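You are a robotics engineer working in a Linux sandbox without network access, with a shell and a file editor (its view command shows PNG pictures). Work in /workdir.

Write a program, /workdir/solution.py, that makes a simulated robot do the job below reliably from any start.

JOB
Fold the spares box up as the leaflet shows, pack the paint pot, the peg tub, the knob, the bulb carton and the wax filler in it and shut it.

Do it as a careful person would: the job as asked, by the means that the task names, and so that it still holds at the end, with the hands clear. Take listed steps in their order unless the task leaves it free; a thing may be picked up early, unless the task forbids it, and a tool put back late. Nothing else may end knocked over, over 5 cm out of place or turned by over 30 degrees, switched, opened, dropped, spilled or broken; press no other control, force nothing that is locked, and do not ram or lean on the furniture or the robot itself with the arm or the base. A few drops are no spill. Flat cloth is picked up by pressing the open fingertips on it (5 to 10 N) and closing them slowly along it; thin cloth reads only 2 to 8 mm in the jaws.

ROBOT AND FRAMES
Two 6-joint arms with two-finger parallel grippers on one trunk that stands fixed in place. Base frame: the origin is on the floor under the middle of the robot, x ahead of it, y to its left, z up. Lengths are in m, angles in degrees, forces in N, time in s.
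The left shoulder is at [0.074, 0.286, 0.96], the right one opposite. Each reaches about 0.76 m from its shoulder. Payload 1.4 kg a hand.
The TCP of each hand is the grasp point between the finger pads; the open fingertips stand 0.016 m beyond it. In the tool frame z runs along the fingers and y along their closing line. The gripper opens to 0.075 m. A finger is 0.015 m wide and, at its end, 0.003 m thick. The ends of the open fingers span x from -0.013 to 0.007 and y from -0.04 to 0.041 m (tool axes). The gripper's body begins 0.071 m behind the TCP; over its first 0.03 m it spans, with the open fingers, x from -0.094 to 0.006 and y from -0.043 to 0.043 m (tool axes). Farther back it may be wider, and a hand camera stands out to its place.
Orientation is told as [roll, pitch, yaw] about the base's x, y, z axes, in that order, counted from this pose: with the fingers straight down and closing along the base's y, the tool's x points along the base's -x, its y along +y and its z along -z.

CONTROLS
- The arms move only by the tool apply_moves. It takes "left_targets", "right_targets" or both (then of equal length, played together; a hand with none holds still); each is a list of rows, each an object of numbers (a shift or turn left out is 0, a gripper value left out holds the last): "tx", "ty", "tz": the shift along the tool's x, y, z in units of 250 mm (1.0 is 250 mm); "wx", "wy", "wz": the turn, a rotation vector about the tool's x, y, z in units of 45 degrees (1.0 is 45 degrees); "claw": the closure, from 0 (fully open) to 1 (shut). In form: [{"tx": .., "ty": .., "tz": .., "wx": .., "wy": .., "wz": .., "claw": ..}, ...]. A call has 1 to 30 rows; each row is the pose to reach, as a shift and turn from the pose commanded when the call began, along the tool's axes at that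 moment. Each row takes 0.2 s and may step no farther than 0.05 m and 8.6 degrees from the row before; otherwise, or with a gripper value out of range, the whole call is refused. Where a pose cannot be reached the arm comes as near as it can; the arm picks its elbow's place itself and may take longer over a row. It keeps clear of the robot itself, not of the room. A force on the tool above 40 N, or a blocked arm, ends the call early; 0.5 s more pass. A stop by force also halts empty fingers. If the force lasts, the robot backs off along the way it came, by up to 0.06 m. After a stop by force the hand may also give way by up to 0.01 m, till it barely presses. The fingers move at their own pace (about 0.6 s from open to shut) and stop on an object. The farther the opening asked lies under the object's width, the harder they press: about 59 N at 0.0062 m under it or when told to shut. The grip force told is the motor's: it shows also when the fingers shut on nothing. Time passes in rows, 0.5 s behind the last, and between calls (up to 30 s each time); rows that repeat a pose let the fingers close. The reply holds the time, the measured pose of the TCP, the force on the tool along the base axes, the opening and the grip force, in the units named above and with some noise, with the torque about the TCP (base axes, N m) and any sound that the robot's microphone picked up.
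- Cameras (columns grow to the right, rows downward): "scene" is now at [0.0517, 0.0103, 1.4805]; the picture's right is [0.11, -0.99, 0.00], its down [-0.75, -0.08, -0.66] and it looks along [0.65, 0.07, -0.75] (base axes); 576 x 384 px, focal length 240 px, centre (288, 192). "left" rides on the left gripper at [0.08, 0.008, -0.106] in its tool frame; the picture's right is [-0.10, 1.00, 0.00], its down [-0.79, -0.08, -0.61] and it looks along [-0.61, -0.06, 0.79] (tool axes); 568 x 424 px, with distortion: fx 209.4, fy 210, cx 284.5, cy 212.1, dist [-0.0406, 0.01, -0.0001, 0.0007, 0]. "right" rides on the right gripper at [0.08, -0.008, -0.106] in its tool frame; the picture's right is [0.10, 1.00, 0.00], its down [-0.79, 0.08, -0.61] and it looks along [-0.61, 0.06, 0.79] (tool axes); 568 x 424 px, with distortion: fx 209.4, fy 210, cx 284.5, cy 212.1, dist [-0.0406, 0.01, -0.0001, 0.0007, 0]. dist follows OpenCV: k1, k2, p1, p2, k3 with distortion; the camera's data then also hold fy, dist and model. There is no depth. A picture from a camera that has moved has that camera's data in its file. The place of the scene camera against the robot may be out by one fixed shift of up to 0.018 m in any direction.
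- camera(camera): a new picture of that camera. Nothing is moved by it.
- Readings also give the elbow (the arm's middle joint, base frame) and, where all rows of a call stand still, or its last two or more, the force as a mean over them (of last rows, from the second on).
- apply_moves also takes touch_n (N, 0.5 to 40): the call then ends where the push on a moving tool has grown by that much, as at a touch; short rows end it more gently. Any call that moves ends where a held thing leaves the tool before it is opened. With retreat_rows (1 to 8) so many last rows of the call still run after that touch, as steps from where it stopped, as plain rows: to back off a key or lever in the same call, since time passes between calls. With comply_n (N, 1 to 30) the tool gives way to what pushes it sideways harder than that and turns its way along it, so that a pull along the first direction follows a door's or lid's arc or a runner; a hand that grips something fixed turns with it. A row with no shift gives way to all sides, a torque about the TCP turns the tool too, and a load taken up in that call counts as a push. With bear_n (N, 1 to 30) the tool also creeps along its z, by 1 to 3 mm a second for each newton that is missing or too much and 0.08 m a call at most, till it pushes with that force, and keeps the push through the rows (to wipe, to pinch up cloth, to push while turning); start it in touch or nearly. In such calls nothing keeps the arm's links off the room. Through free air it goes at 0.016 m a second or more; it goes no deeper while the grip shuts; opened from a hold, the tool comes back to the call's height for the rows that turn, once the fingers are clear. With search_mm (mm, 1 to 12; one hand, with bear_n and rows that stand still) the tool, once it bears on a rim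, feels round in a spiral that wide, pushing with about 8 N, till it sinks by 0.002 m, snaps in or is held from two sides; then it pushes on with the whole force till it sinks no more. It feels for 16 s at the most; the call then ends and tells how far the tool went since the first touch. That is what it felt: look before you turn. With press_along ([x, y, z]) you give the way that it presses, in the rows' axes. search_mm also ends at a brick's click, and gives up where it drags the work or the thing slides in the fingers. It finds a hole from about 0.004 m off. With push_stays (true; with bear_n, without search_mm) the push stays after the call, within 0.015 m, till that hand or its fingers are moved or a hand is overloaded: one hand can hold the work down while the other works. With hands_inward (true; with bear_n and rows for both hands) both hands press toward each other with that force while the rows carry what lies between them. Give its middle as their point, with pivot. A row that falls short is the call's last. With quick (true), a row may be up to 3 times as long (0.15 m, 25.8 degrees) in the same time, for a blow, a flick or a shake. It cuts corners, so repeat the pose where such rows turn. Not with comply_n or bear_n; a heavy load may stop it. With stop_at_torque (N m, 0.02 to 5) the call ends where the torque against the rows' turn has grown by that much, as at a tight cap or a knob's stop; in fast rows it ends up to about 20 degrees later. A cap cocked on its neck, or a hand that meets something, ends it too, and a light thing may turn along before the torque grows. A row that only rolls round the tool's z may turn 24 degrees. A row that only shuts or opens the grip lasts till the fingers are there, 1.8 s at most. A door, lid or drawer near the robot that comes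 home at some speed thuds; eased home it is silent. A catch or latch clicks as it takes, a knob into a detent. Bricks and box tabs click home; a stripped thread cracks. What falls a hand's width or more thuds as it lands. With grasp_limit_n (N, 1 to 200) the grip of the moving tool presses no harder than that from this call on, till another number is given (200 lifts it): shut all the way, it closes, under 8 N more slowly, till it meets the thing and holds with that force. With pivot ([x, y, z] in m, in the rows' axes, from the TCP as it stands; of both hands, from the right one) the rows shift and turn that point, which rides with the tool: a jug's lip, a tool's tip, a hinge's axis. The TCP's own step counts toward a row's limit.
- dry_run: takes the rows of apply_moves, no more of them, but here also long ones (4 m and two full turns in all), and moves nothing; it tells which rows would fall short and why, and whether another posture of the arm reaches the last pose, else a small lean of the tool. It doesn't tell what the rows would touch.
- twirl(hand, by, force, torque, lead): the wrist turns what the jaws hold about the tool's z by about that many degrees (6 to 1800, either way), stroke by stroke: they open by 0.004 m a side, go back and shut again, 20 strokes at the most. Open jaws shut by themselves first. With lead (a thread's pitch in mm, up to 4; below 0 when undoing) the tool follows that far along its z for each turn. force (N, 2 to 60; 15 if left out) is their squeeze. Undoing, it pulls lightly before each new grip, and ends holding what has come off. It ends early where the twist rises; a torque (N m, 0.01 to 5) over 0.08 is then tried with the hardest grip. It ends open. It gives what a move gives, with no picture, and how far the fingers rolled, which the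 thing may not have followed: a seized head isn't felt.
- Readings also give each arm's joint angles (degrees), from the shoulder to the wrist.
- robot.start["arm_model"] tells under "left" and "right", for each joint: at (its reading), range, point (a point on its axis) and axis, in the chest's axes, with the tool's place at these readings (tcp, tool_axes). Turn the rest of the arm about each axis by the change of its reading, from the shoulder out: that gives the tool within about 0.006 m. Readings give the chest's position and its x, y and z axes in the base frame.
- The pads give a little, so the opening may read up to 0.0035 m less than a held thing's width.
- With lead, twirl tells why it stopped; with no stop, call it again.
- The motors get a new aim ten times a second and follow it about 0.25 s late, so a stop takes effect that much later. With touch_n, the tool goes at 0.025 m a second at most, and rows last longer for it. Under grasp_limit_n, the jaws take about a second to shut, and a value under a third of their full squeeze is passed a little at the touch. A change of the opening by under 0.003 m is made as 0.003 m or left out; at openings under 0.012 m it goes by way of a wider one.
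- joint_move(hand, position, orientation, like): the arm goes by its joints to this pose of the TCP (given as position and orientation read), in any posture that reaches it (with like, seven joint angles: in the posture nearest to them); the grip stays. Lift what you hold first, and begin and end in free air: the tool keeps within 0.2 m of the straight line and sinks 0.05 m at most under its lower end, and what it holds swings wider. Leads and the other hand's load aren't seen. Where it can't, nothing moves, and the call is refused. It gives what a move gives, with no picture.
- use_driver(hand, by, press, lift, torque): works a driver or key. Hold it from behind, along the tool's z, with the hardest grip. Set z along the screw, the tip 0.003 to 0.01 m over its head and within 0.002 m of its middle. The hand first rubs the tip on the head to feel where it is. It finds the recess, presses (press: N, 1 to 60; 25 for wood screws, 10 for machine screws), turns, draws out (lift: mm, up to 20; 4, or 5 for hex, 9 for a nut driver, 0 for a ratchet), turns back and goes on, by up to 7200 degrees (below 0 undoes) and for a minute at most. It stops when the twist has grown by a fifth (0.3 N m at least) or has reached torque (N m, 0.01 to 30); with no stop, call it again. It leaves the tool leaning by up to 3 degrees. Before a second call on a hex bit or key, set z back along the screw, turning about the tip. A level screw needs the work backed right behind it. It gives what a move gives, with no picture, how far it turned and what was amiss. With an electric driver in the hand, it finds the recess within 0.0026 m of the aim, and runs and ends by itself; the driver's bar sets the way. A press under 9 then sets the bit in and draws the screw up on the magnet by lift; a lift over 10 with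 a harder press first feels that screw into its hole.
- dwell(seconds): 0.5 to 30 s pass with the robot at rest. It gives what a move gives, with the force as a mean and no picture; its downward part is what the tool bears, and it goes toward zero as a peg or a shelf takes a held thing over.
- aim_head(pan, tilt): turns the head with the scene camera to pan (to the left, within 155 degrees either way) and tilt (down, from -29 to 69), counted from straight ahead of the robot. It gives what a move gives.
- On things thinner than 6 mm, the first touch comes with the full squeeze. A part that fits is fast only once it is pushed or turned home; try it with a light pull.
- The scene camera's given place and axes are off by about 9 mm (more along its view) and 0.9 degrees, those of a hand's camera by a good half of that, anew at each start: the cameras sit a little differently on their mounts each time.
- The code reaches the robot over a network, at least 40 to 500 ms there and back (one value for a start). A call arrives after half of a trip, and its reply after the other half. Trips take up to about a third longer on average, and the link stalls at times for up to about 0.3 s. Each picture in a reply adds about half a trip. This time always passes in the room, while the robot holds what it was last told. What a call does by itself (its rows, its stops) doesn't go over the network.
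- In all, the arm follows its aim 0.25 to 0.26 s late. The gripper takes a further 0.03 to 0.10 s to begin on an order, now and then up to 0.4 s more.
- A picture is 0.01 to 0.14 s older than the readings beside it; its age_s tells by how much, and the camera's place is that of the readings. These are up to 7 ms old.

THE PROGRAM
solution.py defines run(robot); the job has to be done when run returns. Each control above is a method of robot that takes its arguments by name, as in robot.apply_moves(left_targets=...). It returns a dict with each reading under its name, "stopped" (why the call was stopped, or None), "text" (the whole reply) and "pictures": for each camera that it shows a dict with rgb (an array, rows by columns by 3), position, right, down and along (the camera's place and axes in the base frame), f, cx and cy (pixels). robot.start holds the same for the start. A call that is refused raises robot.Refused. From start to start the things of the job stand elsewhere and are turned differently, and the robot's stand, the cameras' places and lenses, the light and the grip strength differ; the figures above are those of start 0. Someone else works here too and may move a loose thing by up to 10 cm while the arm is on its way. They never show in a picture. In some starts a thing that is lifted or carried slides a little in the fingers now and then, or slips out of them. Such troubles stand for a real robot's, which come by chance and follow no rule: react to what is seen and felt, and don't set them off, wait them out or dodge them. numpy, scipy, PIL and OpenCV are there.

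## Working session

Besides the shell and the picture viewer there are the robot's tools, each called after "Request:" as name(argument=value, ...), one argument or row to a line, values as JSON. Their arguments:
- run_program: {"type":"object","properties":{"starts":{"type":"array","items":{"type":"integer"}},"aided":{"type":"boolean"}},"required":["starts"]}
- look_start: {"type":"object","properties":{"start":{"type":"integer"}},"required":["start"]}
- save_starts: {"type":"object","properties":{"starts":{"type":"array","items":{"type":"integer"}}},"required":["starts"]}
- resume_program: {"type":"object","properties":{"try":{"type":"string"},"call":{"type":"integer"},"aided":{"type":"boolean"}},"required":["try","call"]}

Start 0 reads:
t: 0.0
left_position: [0.2676, 0.0513, 0.9746]
left_orientation: [-0.6, 0.0, -0.1]
left_contact_force: [0.7, 0.7, -0.2]
left_ft_torque: [0.01, 0.03, -0.01]
left_finger_gap: 0.0751
left_grip_force: 0.0
left_joint angles: [44.5, 17.6, 0.0, 85.4, 76.5, 89.6, 44.4]
left_elbow: [0.131, 0.2301, 1.2119]
right_position: [0.2497, -0.5974, 0.9537]
right_orientation: [-0.6, -0.3, -0.1]
right_contact_force: [0.2, -0.7, -0.8]
right_ft_torque: [0.04, -0.01, 0.02]
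right_finger_gap: 0.0751
right_grip_force: 0.2
right_joint angles: [-51.7, 23.0, 0.0, 82.7, 73.6, 90.2, -51.6]
right_elbow: [0.136, -0.3969, 1.203]
chest position: [0.0, 0.0001, 0.96]
chest axes: [[1.0, -0.0004, 0.0], [0.0004, 1.0, 0.0], [0.0, 0.0, 1.0]]
head pan, tilt: [6.1, 48.8]
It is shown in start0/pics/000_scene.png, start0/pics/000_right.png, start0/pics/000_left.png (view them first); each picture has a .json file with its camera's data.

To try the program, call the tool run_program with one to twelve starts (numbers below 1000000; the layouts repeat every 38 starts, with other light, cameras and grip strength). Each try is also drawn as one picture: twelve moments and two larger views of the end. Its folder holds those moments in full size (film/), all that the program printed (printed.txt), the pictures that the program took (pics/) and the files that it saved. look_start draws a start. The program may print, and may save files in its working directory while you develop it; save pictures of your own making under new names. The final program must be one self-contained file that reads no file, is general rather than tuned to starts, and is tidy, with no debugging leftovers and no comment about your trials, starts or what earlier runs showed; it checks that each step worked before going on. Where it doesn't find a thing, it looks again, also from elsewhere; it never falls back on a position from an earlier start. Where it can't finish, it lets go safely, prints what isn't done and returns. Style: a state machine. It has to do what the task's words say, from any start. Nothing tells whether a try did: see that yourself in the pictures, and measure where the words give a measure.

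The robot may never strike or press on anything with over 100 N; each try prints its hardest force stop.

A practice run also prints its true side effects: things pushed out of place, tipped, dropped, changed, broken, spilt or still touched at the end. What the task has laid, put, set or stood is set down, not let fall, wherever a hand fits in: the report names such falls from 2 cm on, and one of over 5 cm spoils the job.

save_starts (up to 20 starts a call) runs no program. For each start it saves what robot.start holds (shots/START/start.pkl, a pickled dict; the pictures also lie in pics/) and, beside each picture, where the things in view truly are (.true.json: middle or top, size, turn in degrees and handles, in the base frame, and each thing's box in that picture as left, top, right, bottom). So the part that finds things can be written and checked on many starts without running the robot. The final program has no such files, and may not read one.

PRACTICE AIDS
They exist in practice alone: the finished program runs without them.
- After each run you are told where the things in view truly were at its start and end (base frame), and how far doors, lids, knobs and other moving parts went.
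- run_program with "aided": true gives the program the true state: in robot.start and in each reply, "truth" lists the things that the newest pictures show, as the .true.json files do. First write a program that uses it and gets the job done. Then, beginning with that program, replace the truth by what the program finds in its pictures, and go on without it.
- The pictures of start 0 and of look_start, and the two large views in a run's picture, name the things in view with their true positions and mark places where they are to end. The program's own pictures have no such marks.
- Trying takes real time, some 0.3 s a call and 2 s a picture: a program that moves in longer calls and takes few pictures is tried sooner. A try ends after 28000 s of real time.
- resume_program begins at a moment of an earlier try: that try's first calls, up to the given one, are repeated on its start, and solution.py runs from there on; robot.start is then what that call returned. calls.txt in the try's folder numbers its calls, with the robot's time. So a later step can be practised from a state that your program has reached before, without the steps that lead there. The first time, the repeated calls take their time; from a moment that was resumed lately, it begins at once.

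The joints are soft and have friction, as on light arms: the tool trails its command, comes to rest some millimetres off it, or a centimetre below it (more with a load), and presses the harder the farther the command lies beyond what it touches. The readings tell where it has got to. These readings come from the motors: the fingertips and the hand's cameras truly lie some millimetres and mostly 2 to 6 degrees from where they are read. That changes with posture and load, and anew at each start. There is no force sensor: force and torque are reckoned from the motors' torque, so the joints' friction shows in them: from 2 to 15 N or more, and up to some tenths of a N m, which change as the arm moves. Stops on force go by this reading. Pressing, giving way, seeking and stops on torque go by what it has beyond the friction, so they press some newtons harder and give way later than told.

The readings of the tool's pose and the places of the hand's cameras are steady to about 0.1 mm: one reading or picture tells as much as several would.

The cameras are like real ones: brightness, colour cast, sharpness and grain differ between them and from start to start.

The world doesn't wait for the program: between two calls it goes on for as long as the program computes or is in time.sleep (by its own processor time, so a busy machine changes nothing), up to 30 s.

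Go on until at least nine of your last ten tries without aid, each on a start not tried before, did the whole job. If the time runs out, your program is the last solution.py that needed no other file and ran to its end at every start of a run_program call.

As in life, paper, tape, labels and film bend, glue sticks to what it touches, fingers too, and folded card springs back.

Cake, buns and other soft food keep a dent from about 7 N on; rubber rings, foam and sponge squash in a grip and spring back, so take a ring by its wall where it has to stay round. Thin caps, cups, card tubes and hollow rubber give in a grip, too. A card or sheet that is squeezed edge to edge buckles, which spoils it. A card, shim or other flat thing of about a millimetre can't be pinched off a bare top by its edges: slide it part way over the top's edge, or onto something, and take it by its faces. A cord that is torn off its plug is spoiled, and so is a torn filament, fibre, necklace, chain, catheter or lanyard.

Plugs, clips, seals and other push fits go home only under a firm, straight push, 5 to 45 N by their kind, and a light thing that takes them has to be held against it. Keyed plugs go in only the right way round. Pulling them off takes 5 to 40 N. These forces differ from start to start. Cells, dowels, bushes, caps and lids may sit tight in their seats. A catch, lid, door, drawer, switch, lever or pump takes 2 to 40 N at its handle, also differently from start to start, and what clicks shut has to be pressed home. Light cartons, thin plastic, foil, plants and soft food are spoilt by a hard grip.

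```bash
cd /workdir; ls -laR . | head -50; cat start0/pics/*.json; nproc; free -g; python3 -c "import sys, cv2, numpy, scipy; print(sys.version, cv2.__version__, numpy.__version__, scipy.__version__)"
```

```text
.:
total 16
drwxr-xr-x  4 agent agent 4096 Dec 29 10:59 .
drwxr-xr-x 22 root  root  4096 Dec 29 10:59 ..
drwxr-xr-x  2 agent agent 4096 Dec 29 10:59 pics
drwxr-xr-x  3 agent agent 4096 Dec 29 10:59 start0

./pics:
total 8
drwxr-xr-x 2 agent agent 4096 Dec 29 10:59 .
drwxr-xr-x 4 agent agent 4096 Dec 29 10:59 ..

./start0:
total 12
drwxr-xr-x 3 agent agent 4096 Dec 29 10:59 .
drwxr-xr-x 4 agent agent 4096 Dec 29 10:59 ..
drwxr-xr-x 2 agent agent 4096 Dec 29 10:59 pics

./start0/pics:
total 960
drwxr-xr-x 2 agent agent   4096 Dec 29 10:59 .
drwxr-xr-x 3 agent agent   4096 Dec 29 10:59 ..
-rw-r--r-- 1 agent agent    274 Jan  1  1970 000_left.json
-rw-r--r-- 1 agent agent 289864 Jan  1  1970 000_left.png
-rw-r--r-- 1 agent agent    276 Jan  1  1970 000_right.json
-rw-r--r-- 1 agent agent 284079 Jan  1  1970 000_right.png
-rw-r--r-- 1 agent agent    197 Jan  1  1970 000_scene.json
-rw-r--r-- 1 agent agent 384273 Jan  1  1970 000_scene.png
{"position": [0.1882, 0.0598, 1.0818], "right": [0.0998, 0.995, -0.0111], "down": [0.7867, -0.0721, 0.6131], "along": [0.6091, -0.0699, -0.79], "f": 209.4, "cx": 284.5, "cy": 212.1, "fy": 210.0, "dist": [-0.0406, 0.01, -0.0001, 0.0007, 0], "model": "radial", "age_s": 0.035}{"position": [0.1693, -0.6043, 1.0598], "right": [-0.0945, 0.9954, -0.0119], "down": [0.7838, 0.0818, 0.6156], "along": [0.6138, 0.0489, -0.788], "f": 209.4, "cx": 284.5, "cy": 212.1, "fy": 210.0, "dist": [-0.0406, 0.01, -0.0001, 0.0007, 0], "model": "radial", "age_s": 0.024}{"position": [0.0517, 0.0103, 1.4805], "right": [0.1054, -0.9944, 0.0], "down": [-0.7488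, -0.0793, -0.6581], "along": [0.6544, 0.0693, -0.753], "f": 240.5, "cx": 288.0, "cy": 192.0, "age_s": 0.028}2
               total        used        free      shared  buff/cache   available
Mem:               3           0           3           0           0           3
Swap:              0           0           0
3.13.15 (main, Aug  5 2026, 12:25:43) [GCC 15.3.0] 4.12.0 2.3.5 1.16.1
```

View /workdir/start0/pics/000_scene.png

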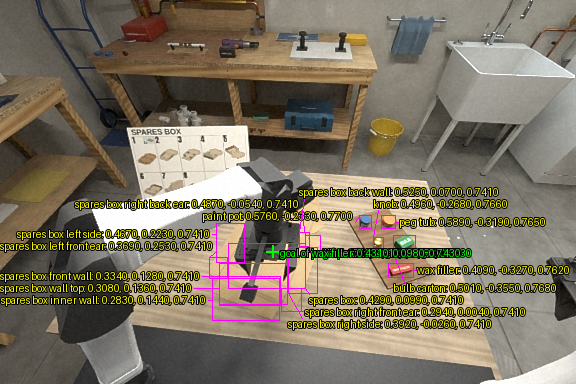

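View /workdir/start0/pics/000_right.png

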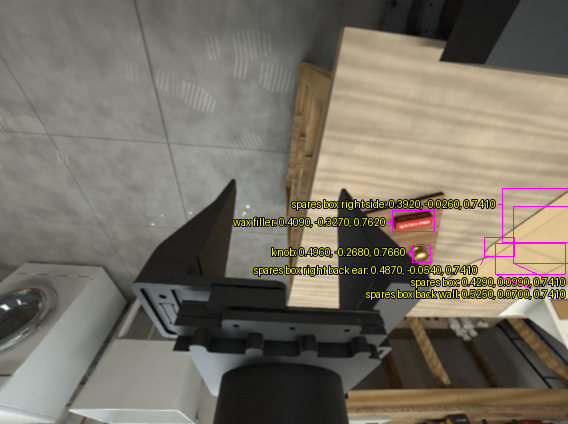

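View /workdir/start0/pics/000_left.png

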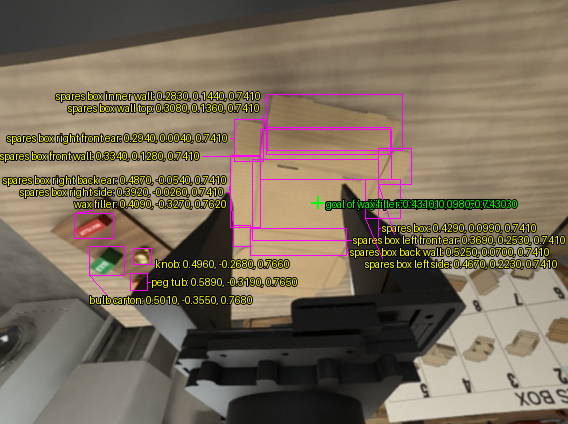

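Request:
save_starts(
  starts=[0,1,2,3,4,5,6,7,8,9,10,11,12,13,14,15,16,17,18,19],
)

```text
shots/0: start.pkl, pics/000_scene.true.json, pics/000_right.true.json, pics/000_left.true.json
shots/1: start.pkl, pics/000_scene.true.json, pics/000_right.true.json, pics/000_left.true.json
shots/2: start.pkl, pics/000_scene.true.json, pics/000_right.true.json, pics/000_left.true.json
shots/3: start.pkl, pics/000_scene.true.json, pics/000_right.true.json, pics/000_left.true.json
shots/4: start.pkl, pics/000_scene.true.json, pics/000_right.true.json, pics/000_left.true.json
shots/5: start.pkl, pics/000_scene.true.json, pics/000_right.true.json, pics/000_left.true.json
shots/6: start.pkl, pics/000_scene.true.json, pics/000_right.true.json, pics/000_left.true.json
shots/7: start.pkl, pics/000_scene.true.json, pics/000_right.true.json, pics/000_left.true.json
shots/8: start.pkl, pics/000_scene.true.json, pics/000_right.true.json, pics/000_left.true.json
shots/9: start.pkl, pics/000_scene.true.json, pics/000_right.true.json, pics/000_left.true.json
shots/10: start.pkl, pics/000_scene.true.json, pics/000_right.true.json, pics/000_left.true.json
shots/11: start.pkl, pics/000_scene.true.json, pics/000_right.true.json, pics/000_left.true.json
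shots/12: start.pkl, pics/000_scene.true.json, pics/000_right.true.json, pics/000_left.true.json
shots/13: start.pkl, pics/000_scene.true.json, pics/000_right.true.json, pics/000_left.true.json
shots/14: start.pkl, pics/000_scene.true.json, pics/000_right.true.json, pics/000_left.true.json
shots/15: start.pkl, pics/000_scene.true.json, pics/000_right.true.json, pics/000_left.true.json
shots/16: start.pkl, pics/000_scene.true.json, pics/000_right.true.json, pics/000_left.true.json
shots/17: start.pkl, pics/000_scene.true.json, pics/000_right.true.json, pics/000_left.true.json
shots/18: start.pkl, pics/000_scene.true.json, pics/000_right.true.json, pics/000_left.true.json
shots/19: start.pkl, pics/000_scene.true.json, pics/000_right.true.json, pics/000_left.true.json
```

Request:
save_starts(
  starts=[20,21,22,23,24,25,26,27,28,29,30,31,32,33,34,35,36,37],
)

```text
shots/20: start.pkl, pics/000_scene.true.json, pics/000_right.true.json, pics/000_left.true.json
shots/21: start.pkl, pics/000_scene.true.json, pics/000_right.true.json, pics/000_left.true.json
shots/22: start.pkl, pics/000_scene.true.json, pics/000_right.true.json, pics/000_left.true.json
shots/23: start.pkl, pics/000_scene.true.json, pics/000_right.true.json, pics/000_left.true.json
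shots/24: start.pkl, pics/000_scene.true.json, pics/000_right.true.json, pics/000_left.true.json
shots/25: start.pkl, pics/000_scene.true.json, pics/000_right.true.json, pics/000_left.true.json
shots/26: start.pkl, pics/000_scene.true.json, pics/000_right.true.json, pics/000_left.true.json
shots/27: start.pkl, pics/000_scene.true.json, pics/000_right.true.json, pics/000_left.true.json
shots/28: start.pkl, pics/000_scene.true.json, pics/000_right.true.json, pics/000_left.true.json
shots/29: start.pkl, pics/000_scene.true.json, pics/000_right.true.json, pics/000_left.true.json
shots/30: start.pkl, pics/000_scene.true.json, pics/000_right.true.json, pics/000_left.true.json
shots/31: start.pkl, pics/000_scene.true.json, pics/000_right.true.json, pics/000_left.true.json
shots/32: start.pkl, pics/000_scene.true.json, pics/000_right.true.json, pics/000_left.true.json
shots/33: start.pkl, pics/000_scene.true.json, pics/000_right.true.json, pics/000_left.true.json
shots/34: start.pkl, pics/000_scene.true.json, pics/000_right.true.json, pics/000_left.true.json
shots/35: start.pkl, pics/000_scene.true.json, pics/000_right.true.json, pics/000_left.true.json
shots/36: start.pkl, pics/000_scene.true.json, pics/000_right.true.json, pics/000_left.true.json
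shots/37: start.pkl, pics/000_scene.true.json, pics/000_right.true.json, pics/000_left.true.json
```

```bash
cd /workdir; ls -R shots/0; cat shots/0/pics/000_scene.true.json; python3 -c "
import pickle
s=pickle.load(open('shots/0/start.pkl','rb'))
for k,v in s.items():
    if k=='pictures':
        for c,p in v.items(): print(c,{a:(b if a!='rgb' else b.shape) for a,b in p.items()})
    else: print(k,':',v)
"
```

```text
shots/0:
pics
start.pkl

shots/0/pics:
000_left.json
000_left.png
000_left.true.json
000_right.json
000_right.png
000_right.true.json
000_scene.json
000_scene.png
000_scene.true.json
{"time_s": 0.0, "things": [{"name": "spares box", "centre": [0.429, 0.099, 0.741], "size": [0.213, 0.153, 0.003], "yaw": -107.0, "tilt": 0, "foot_top_z": [0.74, 0.743], "box": [228, 243, 305, 288]}, {"name": "paint pot", "centre": [0.576, -0.233, 0.77], "size": [0.036, 0.036, 0.036], "yaw": -67.0, "tilt": 0, "foot_top_z": [0.752, 0.788], "box": [359, 215, 371, 228]}, {"name": "spares box inside", "top": [0.431, 0.098, 0.743], "size": [0.186, 0.116], "yaw": -107.0}, {"name": "peg tub", "centre": [0.589, -0.319, 0.765], "size": [0.042, 0.042, 0.027], "yaw": -67.0, "tilt": 0, "foot_top_z": [0.752, 0.779], "box": [381, 215, 395, 228]}, {"name": "knob", "centre": [0.496, -0.268, 0.766], "size": [0.03, 0.03, 0.028], "yaw": -67.0, "tilt": 0, "foot_top_z": [0.752, 0.78], "box": [373, 237, 383, 248]}, {"name": "bulb carton", "centre": [0.501, -0.355, 0.768], "size": [0.052, 0.034, 0.032], "yaw": -59.0, "tilt": 0, "foot_top_z": [0.752, 0.784], "box": [393, 235, 415, 253]}, {"name": "wax filler", "centre": [0.409, -0.327, 0.762], "size": [0.068, 0.022, 0.02], "yaw": -72.0, "tilt": 0, "foot_top_z": [0.752, 0.772], "box": [388, 263, 413, 277]}, {"name": "spares box right front ear", "centre":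 [0.294, 0.004, 0.741], "handles": [[0.273, 0.015, 0.741]], "moves": "turns", "axis": [0.29, 0.96, 0.0], "pivot": [0.321, -0.005, 0.741], "now": -0.0, "shut_open": [90.0, 0.0], "box": [281, 288, 301, 311]}, {"name": "spares box wall top", "centre": [0.308, 0.136, 0.741], "moves": "turns", "axis": [0.29, 0.96, 0.0], "pivot": [0.311, 0.135, 0.741], "now": -0.0, "shut_open": [90.0, 0.0], "box": [219, 276, 280, 305]}, {"name": "spares box inner wall", "centre": [0.283, 0.144, 0.741], "handles": [[0.268, 0.148, 0.741]], "moves": "turns", "axis": [0.29, 0.96, 0.0], "pivot": [0.305, 0.137, 0.741], "now": 0.0, "shut_open": [90.0, 0.0], "box": [212, 278, 279, 320]}, {"name": "spares box front wall", "centre": [0.334, 0.128, 0.741], "moves": "turns", "axis": [0.29, 0.96, 0.0], "pivot": [0.356, 0.121, 0.741], "now": -0.0, "shut_open": [90.0, 0.0], "box": [219, 263, 287, 304]}, {"name": "spares box right side", "centre": [0.392, -0.026, 0.741], "moves": "turns", "axis": [-0.96, 0.29, 0.0], "pivot": [0.398, -0.003, 0.741], "now": 0.0, "shut_open": [90.0, 0.0], "box": [288, 247, 317, 293]}, {"name": "spares box left front ear", "centre": [0.369, 0.253, 0.741], "handles": [[0.345, 0.251, 0.741]], "moves": "turns", "axis": [0.29, 0.96, 0.0], "pivot": [0.397, 0.245, 0.741], "now": -0.0, "shut_open": [90.0, 0.0], "box": [209, 257, 227, 278]}, {"name": "spares box right back ear", "centre": [0.487, -0.054, 0.741], "handles": [[0.507, -0.056, 0.741]], "moves": "turns", "axis": [-0.29, -0.96, 0.0], "pivot": [0.461, -0.047, 0.741], "now": 0.0, "shut_open": [90.0, 0.0], "box": [305, 235, 320, 252]}, {"name": "spares box back wall", "centre": [0.525, 0.07, 0.741], "moves": "turns", "axis": [-0.29, -0.96, 0.0], "pivot": [0.503, 0.077, 0.741], "now": -0.0, "shut_open": [90.0, 0.0], "box": [299, 232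, 309, 246]}, {"name": "spares box left side", "centre": [0.467, 0.223, 0.741], "moves": "turns", "axis": [0.96, -0.29, 0.0], "pivot": [0.46, 0.201, 0.741], "now": 0.0, "shut_open": [90.0, 0.0], "box": [216, 223, 244, 262]}]}stopped : None
text : t: 0.0
left_position: [0.2676, 0.0513, 0.9746]
left_orientation: [-0.6, 0.0, -0.1]
left_contact_force: [0.7, 0.7, -0.2]
left_ft_torque: [0.01, 0.03, -0.01]
left_finger_gap: 0.0751
left_grip_force: 0.0
left_joint angles: [44.5, 17.6, 0.0, 85.4, 76.5, 89.6, 44.4]
left_elbow: [0.131, 0.2301, 1.2119]
right_position: [0.2497, -0.5974, 0.9537]
right_orientation: [-0.6, -0.3, -0.1]
right_contact_force: [0.2, -0.7, -0.8]
right_ft_torque: [0.04, -0.01, 0.02]
right_finger_gap: 0.0751
right_grip_force: 0.2
right_joint angles: [-51.7, 23.0, 0.0, 82.7, 73.6, 90.2, -51.6]
right_elbow: [0.136, -0.3969, 1.203]
chest position: [0.0, 0.0001, 0.96]
chest axes: [[1.0, -0.0004, 0.0], [0.0004, 1.0, 0.0], [0.0, 0.0, 1.0]]
head pan, tilt: [6.1, 48.8]
t : 0.0
left_position : [0.2676, 0.0513, 0.9746]
left_orientation : [-0.6, 0.0, -0.1]
left_contact_force : [0.7, 0.7, -0.2]
left_ft_torque : [0.01, 0.03, -0.01]
left_finger_gap : 0.0751
left_grip_force : 0.0
left_joint angles : [44.5, 17.6, 0.0, 85.4, 76.5, 89.6, 44.4]
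left_elbow : [0.131, 0.2301, 1.2119]
right_position : [0.2497, -0.5974, 0.9537]
right_orientation : [-0.6, -0.3, -0.1]
right_contact_force : [0.2, -0.7, -0.8]
right_ft_torque : [0.04, -0.01, 0.02]
right_finger_gap : 0.0751
right_grip_force : 0.2
right_joint angles : [-51.7, 23.0, 0.0, 82.7, 73.6, 90.2, -51.6]
right_elbow : [0.136, -0.3969, 1.203]
chest position : [0.0, 0.0001, 0.96]
chest axes : [[1.0, -0.0004, 0.0], [0.0004, 1.0, 0.0], [0.0, 0.0, 1.0]]
head pan, tilt : [6.1, 48.8]
scene {'position': array([0.0517, 0.0103, 1.4805]), 'right': array([ 0.1054, -0.9944,  0.    ]), 'down': array([-0.7488, -0.0793, -0.6581]), 'along': array([ 0.6544,  0.0693, -0.753 ]), 'f': 240.5, 'cx': 288.0, 'cy': 192.0, 'age_s': 0.028, 'rgb': (384, 576, 3)}
right {'position': array([ 0.1693, -0.6043,  1.0598]), 'right': array([-0.0945,  0.9954, -0.0119]), 'down': array([0.7838, 0.0818, 0.6156]), 'along': array([ 0.6138,  0.0489, -0.788 ]), 'f': 209.4, 'cx': 284.5, 'cy': 212.1, 'fy': 210.0, 'dist': array([-0.0406,  0.01  , -0.0001,  0.0007,  0.    ]), 'model': 'radial', 'age_s': 0.024, 'rgb': (424, 568, 3)}
left {'position': array([0.1882, 0.0598, 1.0818]), 'right': array([ 0.0998,  0.995 , -0.0111]), 'down': array([ 0.7867, -0.0721,  0.6131]), 'along': array([ 0.6091, -0.0699, -0.79  ]), 'f': 209.4, 'cx': 284.5, 'cy': 212.1, 'fy': 210.0, 'dist': array([-0.0406,  0.01  , -0.0001,  0.0007,  0.    ]), 'model': 'radial', 'age_s': 0.035, 'rgb': (424, 568, 3)}
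arm_model : {'left': {'at': [44.47, 17.61, 0.0, 85.44, 76.54, 89.55, 44.38], 'range': [[-148.0, 173.0], [-88.0, 118.0], [0.0, 0.0], [2.0, 175.0], [-88.0, 88.0], [2.0, 178.0], [-118.0, 118.0]], 'point': [[0.06, 0.3, -0.0409], [0.0743, 0.286, 0.0], [0.0743, 0.286, 0.0], [0.1312, 0.23, 0.2516], [0.3112, 0.0533, 0.2548], [0.3398, 0.0253, 0.1811], [0.3116, 0.0526, 0.1455]], 'axis': [[0.0, 0.0, -1.0], [0.7006, 0.7136, 0.0], [0.0, 0.0, 0.0], [0.7006, 0.7136, 0.0], [0.7006, 0.7136, 0.0], [0.7136, -0.7005, 0.0072], [0.0003, 0.0106, 0.9999]], 'slides': [False, False, False, False, False, False, False], 'tcp': [0.2676, 0.0513, 0.0145], 'tool_axes': [[-1.0, 0.0017, 0.0003], [0.0017, 0.9999, -0.0106], [-0.0003, -0.0106, -0.9999]]}, 'right': {'at': [-51.74, 23.04, 0.0, 82.67, 73.61, 90.16, -51.62], 'range': [[-148.0, 173.0], [-88.0, 118.0], [0.0, 0.0], [2.0, 175.0], [-88.0, 88.0], [2.0, 178.0], [-118.0, 118.0]], 'point': [[0.06, -0.3, -0.0409], [0.0724, -0.3157, 0.0], [0.0724, -0.3157, 0.0], [0.1364, -0.3968, 0.2429], [0.2925, -0.5948, 0.2343], [0.3175, -0.6265, 0.1608], [0.2932, -0.5959, 0.125]], 'axis': [[0.0, 0.0, 1.0], [0.7852, 0.6192, 0.0], [0.0, 0.0, 0.0], [0.7852, 0.6192, 0.0], [0.7852, 0.6192, 0.0], [-0.6192, 0.7852, -0.0116], [0.005, -0.0108, -0.9999]], 'slides': [False, False, False, False, False, False, False], 'tcp': [0.2498, -0.5972, -0.0062], 'tool_axes': [[-1.0, 0.0022, -0.005], [0.0023, 0.9999, -0.0108], [0.005, -0.0108, -0.9999]]}}
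```

```bash
cd /workdir; mkdir -p tmp; python3 -c "
import cv2, numpy as np
for g in range(4):
    ims=[cv2.imread(f'shots/{i}/pics/000_scene.png') for i in range(g*9,min(38,g*9+9))]
    rows=[np.hstack(ims[r*3:r*3+3]) for r in range(3)]
    cv2.imwrite(f'tmp/m{g}.png',np.vstack(rows))
"
python3 - <<'E'
import json,glob
for i in range(38):
    d={}
    for c in ['scene','left','right']:
        for t in json.load(open(f'/workdir/shots/{i}/pics/000_{c}.true.json'))['things']:
            d[t['name']]=t
    b=d['spares box']
    print(i,b['centre'],b['size'],b['yaw'],d.get('spares box inside',{}).get('size'), [(n[:5],d[n]['centre'][:2],d[n]['yaw']) for n in ['paint pot','peg tub','knob','bulb carton','wax filler'] if n in d])
    print('    ',sorted(n.replace('spares box ','') for n in d if n not in ['paint pot','peg tub','knob','bulb carton','wax filler']))
E
```

```text
0 [0.429, 0.099, 0.741] [0.213, 0.153, 0.003] -107.0 [0.186, 0.116] [('paint', [0.576, -0.233], -67.0), ('peg t', [0.589, -0.319], -67.0), ('knob', [0.496, -0.268], -67.0), ('bulb ', [0.501, -0.355], -59.0), ('wax f', [0.409, -0.327], -72.0)]
     ['back wall', 'front wall', 'inner wall', 'inside', 'left front ear', 'left side', 'right back ear', 'right front ear', 'right side', 'spares box', 'wall top']
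1 [0.437, 0.2, 0.741] [0.213, 0.153, 0.003] -83.0 [0.186, 0.116] [('paint', [0.531, -0.011], -34.0), ('peg t', [0.588, -0.076], -34.0), ('knob', [0.482, -0.083], -34.0), ('bulb ', [0.533, -0.154], -26.0), ('wax f', [0.441, -0.18], -39.0)]
     ['back wall', 'front wall', 'inner wall', 'inside', 'left front ear', 'left side', 'right front ear', 'right side', 'spares board', 'spares box', 'wall top']
2 [0.39, 0.115, 0.741] [0.213, 0.153, 0.003] -103.0 [0.186, 0.116] [('paint', [0.747, -0.27], -131.0), ('peg t', [0.675, -0.319], -131.0), ('knob', [0.681, -0.213], -131.0), ('bulb ', [0.605, -0.255], -123.0), ('wax f', [0.591, -0.161], -136.0)]
     ['back wall', 'front wall', 'inner wall', 'inside', 'left front ear', 'left side', 'right back ear', 'right front ear', 'right side', 'spares box', 'wall top']
3 [0.397, 0.215, 0.741] [0.213, 0.153, 0.003] -80.0 [0.186, 0.116] [('paint', [0.462, -0.095], 35.0), ('peg t', [0.544, -0.064], 35.0), ('knob', [0.512, -0.166], 35.0), ('bulb ', [0.597, -0.143], 43.0), ('wax f', [0.588, -0.238], 30.0)]
     ['back wall', 'front wall', 'inner wall', 'inside', 'left front ear', 'left side', 'right back ear', 'right front ear', 'right side', 'spares box', 'wall top']
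4 [0.382, 0.057, 0.741] [0.213, 0.153, 0.003] -77.0 [0.186, 0.116] [('paint', [0.702, -0.299], -142.0), ('peg t', [0.622, -0.332], -142.0), ('knob', [0.649, -0.23], -142.0), ('bulb ', [0.566, -0.256], -134.0), ('wax f', [0.571, -0.16], -147.0)]
     ['back wall', 'front wall', 'inner wall', 'inside', 'left back ear', 'left front ear', 'left side', 'right front ear', 'right side', 'spares box', 'wall top']
5 [0.411, 0.16, 0.741] [0.213, 0.153, 0.003] -59.0 [0.186, 0.116] [('paint', [0.542, -0.094], 60.0), ('peg t', [0.603, -0.033], 60.0), ('knob', [0.617, -0.138], 60.0), ('bulb ', [0.684, -0.082], 68.0), ('wax f', [0.716, -0.173], 55.0)]
     ['back wall', 'front wall', 'inner wall', 'inside', 'left back ear', 'left front ear', 'left side', 'right front ear', 'right side', 'spares box', 'wall top']
6 [0.36, 0.024, 0.741] [0.213, 0.153, 0.003] -104.0 [0.186, 0.116] [('paint', [0.669, -0.222], -80.0), ('peg t', [0.662, -0.309], -80.0), ('knob', [0.583, -0.238], -80.0), ('bulb ', [0.568, -0.324], -72.0), ('wax f', [0.485, -0.276], -85.0)]
     ['back wall', 'front wall', 'inner wall', 'inside', 'left front ear', 'left side', 'right back ear', 'right front ear', 'right side', 'spares box', 'wall top']
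7 [0.364, 0.002, 0.741] [0.213, 0.153, 0.003] -85.0 [0.186, 0.116] [('paint', [0.453, -0.379], -139.0), ('peg t', [0.376, -0.417], -139.0), ('knob', [0.396, -0.313], -139.0), ('bulb ', [0.315, -0.344], -131.0), ('wax f', [0.314, -0.248], -144.0)]
     ['back wall', 'front wall', 'inner wall', 'inside', 'left front ear', 'left side', 'right front ear', 'right side', 'spares board', 'spares box', 'wall top']
8 [0.439, 0.185, 0.741] [0.213, 0.153, 0.003] -101.0 [0.186, 0.116] [('paint', [0.6, -0.056], -53.0), ('peg t', [0.632, -0.137], -53.0), ('knob', [0.53, -0.108], -53.0), ('bulb ', [0.555, -0.192], -45.0), ('wax f', [0.459, -0.186], -58.0)]
     ['back wall', 'front wall', 'inner wall', 'inside', 'left front ear', 'left side', 'right back ear', 'right front ear', 'right side', 'spares box', 'wall top']
9 [0.334, 0.22, 0.741] [0.213, 0.153, 0.003] -62.0 [0.186, 0.116] [('paint', [0.488, -0.136], 99.0), ('peg t', [0.496, -0.049], 99.0), ('knob', [0.574, -0.122], 99.0), ('bulb ', [0.59, -0.036], 107.0), ('wax f', [0.672, -0.086], 94.0)]
     ['back wall', 'front wall', 'inner wall', 'inside', 'left front ear', 'left side', 'right back ear', 'right front ear', 'right side', 'spares box', 'wall top']
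10 [0.37, 0.186, 0.741] [0.213, 0.153, 0.003] -70.0 [0.186, 0.116] [('paint', [0.625, -0.079], -94.0), ('peg t', [0.597, -0.161], -94.0), ('knob', [0.538, -0.073], -94.0), ('bulb ', [0.503, -0.153], -86.0), ('wax f', [0.434, -0.087], -99.0)]
     ['back wall', 'front wall', 'inner wall', 'inside', 'left front ear', 'left side', 'right back ear', 'right front ear', 'right side', 'spares box', 'wall top']
11 [0.274, 0.184, 0.741] [0.213, 0.153, 0.003] -89.0 [0.186, 0.116] [('paint', [0.499, -0.09], -36.0), ('peg t', [0.554, -0.156], -36.0), ('knob', [0.448, -0.16], -36.0), ('bulb ', [0.497, -0.232], -28.0), ('wax f', [0.404, -0.256], -41.0)]
     ['back wall', 'front wall', 'inside', 'left side', 'lid', 'right back ear', 'right front ear', 'right lid wing', 'right side', 'spares board', 'spares box']
12 [0.418, 0.291, 0.741] [0.213, 0.153, 0.003] -112.0 [0.186, 0.116] [('paint', [0.64, -0.123], -132.0), ('peg t', [0.567, -0.171], -132.0), ('knob', [0.575, -0.065], -132.0), ('bulb ', [0.498, -0.106], -124.0), ('wax f', [0.484, -0.011], -137.0)]
     ['back wall', 'front wall', 'inner wall', 'inside', 'lid', 'right back ear', 'right front ear', 'right lid wing', 'right side', 'spares box', 'wall top']
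13 [0.348, 0.065, 0.741] [0.213, 0.153, 0.003] -98.0 [0.186, 0.116] [('paint', [0.548, -0.182], -36.0), ('peg t', [0.602, -0.25], -36.0), ('knob', [0.496, -0.252], -36.0), ('bulb ', [0.544, -0.325], -28.0), ('wax f', [0.451, -0.347], -41.0)]
     ['back wall', 'front wall', 'inner wall', 'inside', 'left front ear', 'left side', 'right back ear', 'right front ear', 'right side', 'spares box', 'wall top']
14 [0.395, 0.037, 0.741] [0.213, 0.153, 0.003] -74.0 [0.186, 0.116] [('paint', [0.708, -0.201], -90.0), ('peg t', [0.686, -0.285], -90.0), ('knob', [0.621, -0.201], -90.0), ('bulb ', [0.591, -0.283], -82.0), ('wax f', [0.518, -0.221], -95.0)]
     ['back wall', 'front wall', 'inner wall', 'inside', 'left back ear', 'left front ear', 'left side', 'right front ear', 'right side', 'spares box', 'wall top']
15 [0.397, 0.159, 0.741] [0.213, 0.153, 0.003] -35.0 [0.186, 0.116] [('paint', [0.473, -0.267], 53.0), ('peg t', [0.541, -0.213], 53.0), ('knob', [0.543, -0.319], 53.0), ('bulb ', [0.616, -0.271], 61.0), ('wax f', [0.637, -0.365], 48.0)]
     ['back wall', 'front wall', 'inner wall', 'inside', 'left back ear', 'left front ear', 'left side', 'right front ear', 'right side', 'spares box', 'wall top']
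16 [0.311, -0.02, 0.741] [0.213, 0.153, 0.003] -85.0 [0.186, 0.116] [('paint', [0.392, -0.35], 90.0), ('peg t', [0.414, -0.266], 90.0), ('knob', [0.479, -0.35], 90.0), ('bulb ', [0.509, -0.268], 98.0), ('wax f', [0.582, -0.331], 85.0)]
     ['back wall', 'front wall', 'inner wall', 'inside', 'left front ear', 'left side', 'right back ear', 'right front ear', 'right side', 'spares box', 'wall top']
17 [0.432, 0.04, 0.741] [0.213, 0.153, 0.003] -111.0 [0.186, 0.116] [('paint', [0.482, -0.215], -7.0), ('peg t', [0.562, -0.247], -7.0), ('knob', [0.471, -0.301], -7.0), ('bulb ', [0.548, -0.341], 1.0), ('wax f', [0.477, -0.406], -12.0)]
     ['back wall', 'front wall', 'inner wall', 'inside', 'left front ear', 'left side', 'right back ear', 'right front ear', 'right side', 'spares box', 'wall top']
18 [0.366, 0.2, 0.741] [0.213, 0.153, 0.003] -85.0 [0.186, 0.116] [('paint', [0.489, -0.122], 36.0), ('peg t', [0.57, -0.091], 36.0), ('knob', [0.541, -0.193], 36.0), ('bulb ', [0.624, -0.168], 44.0), ('wax f', [0.617, -0.264], 31.0)]
     ['back wall', 'front wall', 'inner wall', 'inside', 'left front ear', 'right back ear', 'right front ear', 'right side', 'spares board', 'spares box', 'wall top']
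19 [0.338, 0.176, 0.741] [0.213, 0.153, 0.003] -81.0 [0.186, 0.116] [('paint', [0.496, -0.001], 11.0), ('peg t', [0.583, -0.006], 11.0), ('knob', [0.513, -0.087], 11.0), ('bulb ', [0.599, -0.1], 19.0), ('wax f', [0.553, -0.184], 6.0)]
     ['back wall', 'front wall', 'inner wall', 'inside', 'left front ear', 'left side', 'right back ear', 'right front ear', 'right side', 'spares box', 'wall top']
20 [0.278, 0.117, 0.741] [0.213, 0.153, 0.003] -47.0 [0.186, 0.116] [('paint', [0.479, -0.109], 113.0), ('peg t', [0.466, -0.023], 113.0), ('knob', [0.559, -0.074], 113.0), ('bulb ', [0.554, 0.013], 121.0), ('wax f', [0.646, -0.015], 108.0)]
     ['back wall', 'front wall', 'inside', 'left back ear', 'left lid wing', 'left side', 'lid', 'right back ear', 'right lid wing', 'right side', 'spares box']
21 [0.387, 0.06, 0.741] [0.213, 0.153, 0.003] -71.0 [0.186, 0.116] [('paint', [0.515, -0.149], 6.0), ('peg t', [0.601, -0.162], 6.0), ('knob', [0.525, -0.236], 6.0), ('bulb ', [0.609, -0.257], 14.0), ('wax f', [0.556, -0.336], 1.0)]
     ['back wall', 'front wall', 'inner wall', 'inside', 'left back ear', 'left front ear', 'left side', 'right front ear', 'right side', 'spares box', 'wall top']
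22 [0.334, 0.183, 0.741] [0.213, 0.153, 0.003] -85.0 [0.186, 0.116] [('paint', [0.474, -0.173], 112.0), ('peg t', [0.463, -0.087], 112.0), ('knob', [0.554, -0.141], 112.0), ('bulb ', [0.552, -0.054], 120.0), ('wax f', [0.643, -0.084], 107.0)]
     ['back wall', 'front wall', 'inner wall', 'inside', 'left front ear', 'left side', 'right front ear', 'right side', 'spares board', 'spares box', 'wall top']
23 [0.314, -0.001, 0.741] [0.213, 0.153, 0.003] -88.0 [0.186, 0.116] [('paint', [0.395, -0.221], 13.0), ('peg t', [0.482, -0.224], 13.0), ('knob', [0.414, -0.306], 13.0), ('bulb ', [0.501, -0.317], 21.0), ('wax f', [0.457, -0.402], 8.0)]
     ['back wall', 'front wall', 'inner wall', 'inside', 'left front ear', 'left side', 'right back ear', 'right front ear', 'right side', 'spares box', 'wall top']
24 [0.47, 0.116, 0.741] [0.213, 0.153, 0.003] -73.0 [0.186, 0.116] [('paint', [0.521, -0.294], 138.0), ('peg t', [0.474, -0.222], 138.0), ('knob', [0.58, -0.23], 138.0), ('bulb ', [0.539, -0.152], 146.0), ('wax f', [0.634, -0.14], 133.0)]
     ['back wall', 'front wall', 'inner wall', 'inside', 'left front ear', 'left side', 'right back ear', 'right front ear', 'right side', 'spares box', 'wall top']
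25 [0.307, 0.136, 0.741] [0.213, 0.153, 0.003] -114.0 [0.186, 0.116] [('paint', [0.641, -0.214], -96.0), ('peg t', [0.611, -0.295], -96.0), ('knob', [0.555, -0.205], -96.0), ('bulb ', [0.517, -0.283], -88.0), ('wax f', [0.45, -0.214], -101.0)]
     ['back wall', 'front wall', 'inside', 'left side', 'lid', 'right back ear', 'right front ear', 'right lid wing', 'right side', 'spares box', 'wall top']
26 [0.403, 0.176, 0.741] [0.213, 0.153, 0.003] -61.0 [0.186, 0.116] [('paint', [0.534, -0.106], 70.0), ('peg t', [0.584, -0.034], 70.0), ('knob', [0.616, -0.136], 70.0), ('bulb ', [0.672, -0.069], 78.0), ('wax f', [0.719, -0.152], 65.0)]
     ['back wall', 'front wall', 'inner wall', 'inside', 'left back ear', 'left front ear', 'left side', 'right front ear', 'right side', 'spares box', 'wall top']
27 [0.409, 0.165, 0.741] [0.213, 0.153, 0.003] -98.0 [0.186, 0.116] [('paint', [0.459, -0.171], 43.0), ('peg t', [0.536, -0.13], 43.0), ('knob', [0.518, -0.234], 43.0), ('bulb ', [0.599, -0.201], 51.0), ('wax f', [0.603, -0.296], 38.0)]
     ['back wall', 'front wall', 'inner wall', 'inside', 'left front ear', 'right back ear', 'right front ear', 'right side', 'spares board', 'spares box', 'wall top']
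28 [0.328, 0.154, 0.741] [0.213, 0.153, 0.003] -84.0 [0.186, 0.116] [('paint', [0.542, -0.065], -29.0), ('peg t', [0.604, -0.126], -29.0), ('knob', [0.499, -0.141], -29.0), ('bulb ', [0.555, -0.208], -21.0), ('wax f', [0.466, -0.241], -34.0)]
     ['back wall', 'front wall', 'inner wall', 'inside', 'left side', 'right back ear', 'right front ear', 'right side', 'spares board', 'spares box', 'wall top']
29 [0.387, 0.06, 0.741] [0.213, 0.153, 0.003] -80.0 [0.186, 0.116] [('paint', [0.624, -0.329], -141.0), ('peg t', [0.545, -0.364], -141.0), ('knob', [0.57, -0.261], -141.0), ('bulb ', [0.487, -0.289], -133.0), ('wax f', [0.489, -0.193], -146.0)]
     ['back wall', 'front wall', 'inner wall', 'inside', 'left front ear', 'left side', 'right front ear', 'right side', 'spares board', 'spares box', 'wall top']
30 [0.341, 0.218, 0.741] [0.213, 0.153, 0.003] -82.0 [0.186, 0.116] [('paint', [0.474, -0.064], 106.0), ('peg t', [0.472, 0.023], 106.0), ('knob', [0.558, -0.04], 106.0), ('bulb ', [0.564, 0.048], 114.0), ('wax f', [0.651, 0.008], 101.0)]
     ['back wall', 'front wall', 'inner wall', 'inside', 'left back ear', 'left side', 'right back ear', 'right front ear', 'right side', 'spares box', 'wall top']
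31 [0.332, 0.071, 0.741] [0.213, 0.153, 0.003] -109.0 [0.186, 0.116] [('paint', [0.531, -0.229], -103.0), ('peg t', [0.491, -0.306], -103.0), ('knob', [0.446, -0.21], -103.0), ('bulb ', [0.399, -0.283], -95.0), ('wax f', [0.341, -0.206], -108.0)]
     ['back wall', 'front wall', 'inner wall', 'inside', 'left front ear', 'left side', 'right back ear', 'right front ear', 'right side', 'spares box', 'wall top']
32 [0.307, 0.061, 0.741] [0.213, 0.153, 0.003] -88.0 [0.186, 0.116] [('paint', [0.52, -0.386], 147.0), ('peg t', [0.461, -0.321], 147.0), ('knob', [0.567, -0.313], 147.0), ('bulb ', [0.515, -0.243], 155.0), ('wax f', [0.607, -0.216], 142.0)]
     ['back wall', 'front wall', 'inner wall', 'inside', 'left front ear', 'left side', 'right back ear', 'right front ear', 'right side', 'spares box', 'wall top']
33 [0.365, 0.234, 0.741] [0.213, 0.153, 0.003] -66.0 [0.186, 0.116] [('paint', [0.462, -0.062], 73.0), ('peg t', [0.507, 0.013], 73.0), ('knob', [0.546, -0.086], 73.0), ('bulb ', [0.598, -0.016], 81.0), ('wax f', [0.65, -0.096], 68.0)]
     ['back wall', 'front wall', 'inner wall', 'inside', 'left back ear', 'left side', 'right back ear', 'right front ear', 'right side', 'spares box', 'wall top']
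34 [0.412, 0.201, 0.741] [0.213, 0.153, 0.003] -85.0 [0.186, 0.116] [('paint', [0.559, -0.062], -51.0), ('peg t', [0.595, -0.141], -51.0), ('knob', [0.491, -0.116], -51.0), ('bulb ', [0.519, -0.199], -43.0), ('wax f', [0.424, -0.197], -56.0)]
     ['back wall', 'front wall', 'inner wall', 'inside', 'left front ear', 'right back ear', 'right front ear', 'right side', 'spares board', 'spares box', 'wall top']
35 [0.418, -0.012, 0.741] [0.213, 0.153, 0.003] -107.0 [0.186, 0.116] [('paint', [0.582, -0.357], -129.0), ('peg t', [0.511, -0.408], -129.0), ('knob', [0.514, -0.302], -129.0), ('bulb ', [0.439, -0.346], -121.0), ('wax f', [0.422, -0.252], -134.0)]
     ['back wall', 'front wall', 'inner wall', 'inside', 'left front ear', 'left side', 'right back ear', 'right front ear', 'right side', 'spares box', 'wall top']
36 [0.373, 0.126, 0.741] [0.213, 0.153, 0.003] -41.0 [0.186, 0.116] [('paint', [0.653, -0.179], 165.0), ('peg t', [0.578, -0.136], 165.0), ('knob', [0.676, -0.095], 165.0), ('bulb ', [0.604, -0.045], 173.0), ('wax f', [0.683, 0.01], 160.0)]
     ['back wall', 'front wall', 'inner wall', 'inside', 'left back ear', 'left front ear', 'left side', 'right front ear', 'right side', 'spares box', 'wall top']
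37 [0.372, 0.035, 0.741] [0.213, 0.153, 0.003] -100.0 [0.186, 0.116] [('paint', [0.476, -0.303], -127.0), ('peg t', [0.408, -0.357], -127.0), ('knob', [0.406, -0.251], -127.0), ('bulb ', [0.333, -0.299], -119.0), ('wax f', [0.311, -0.206], -132.0)]
     ['back wall', 'front wall', 'inner wall', 'inside', 'left front ear', 'right back ear', 'right front ear', 'right side', 'spares board', 'spares box', 'wall top']
```

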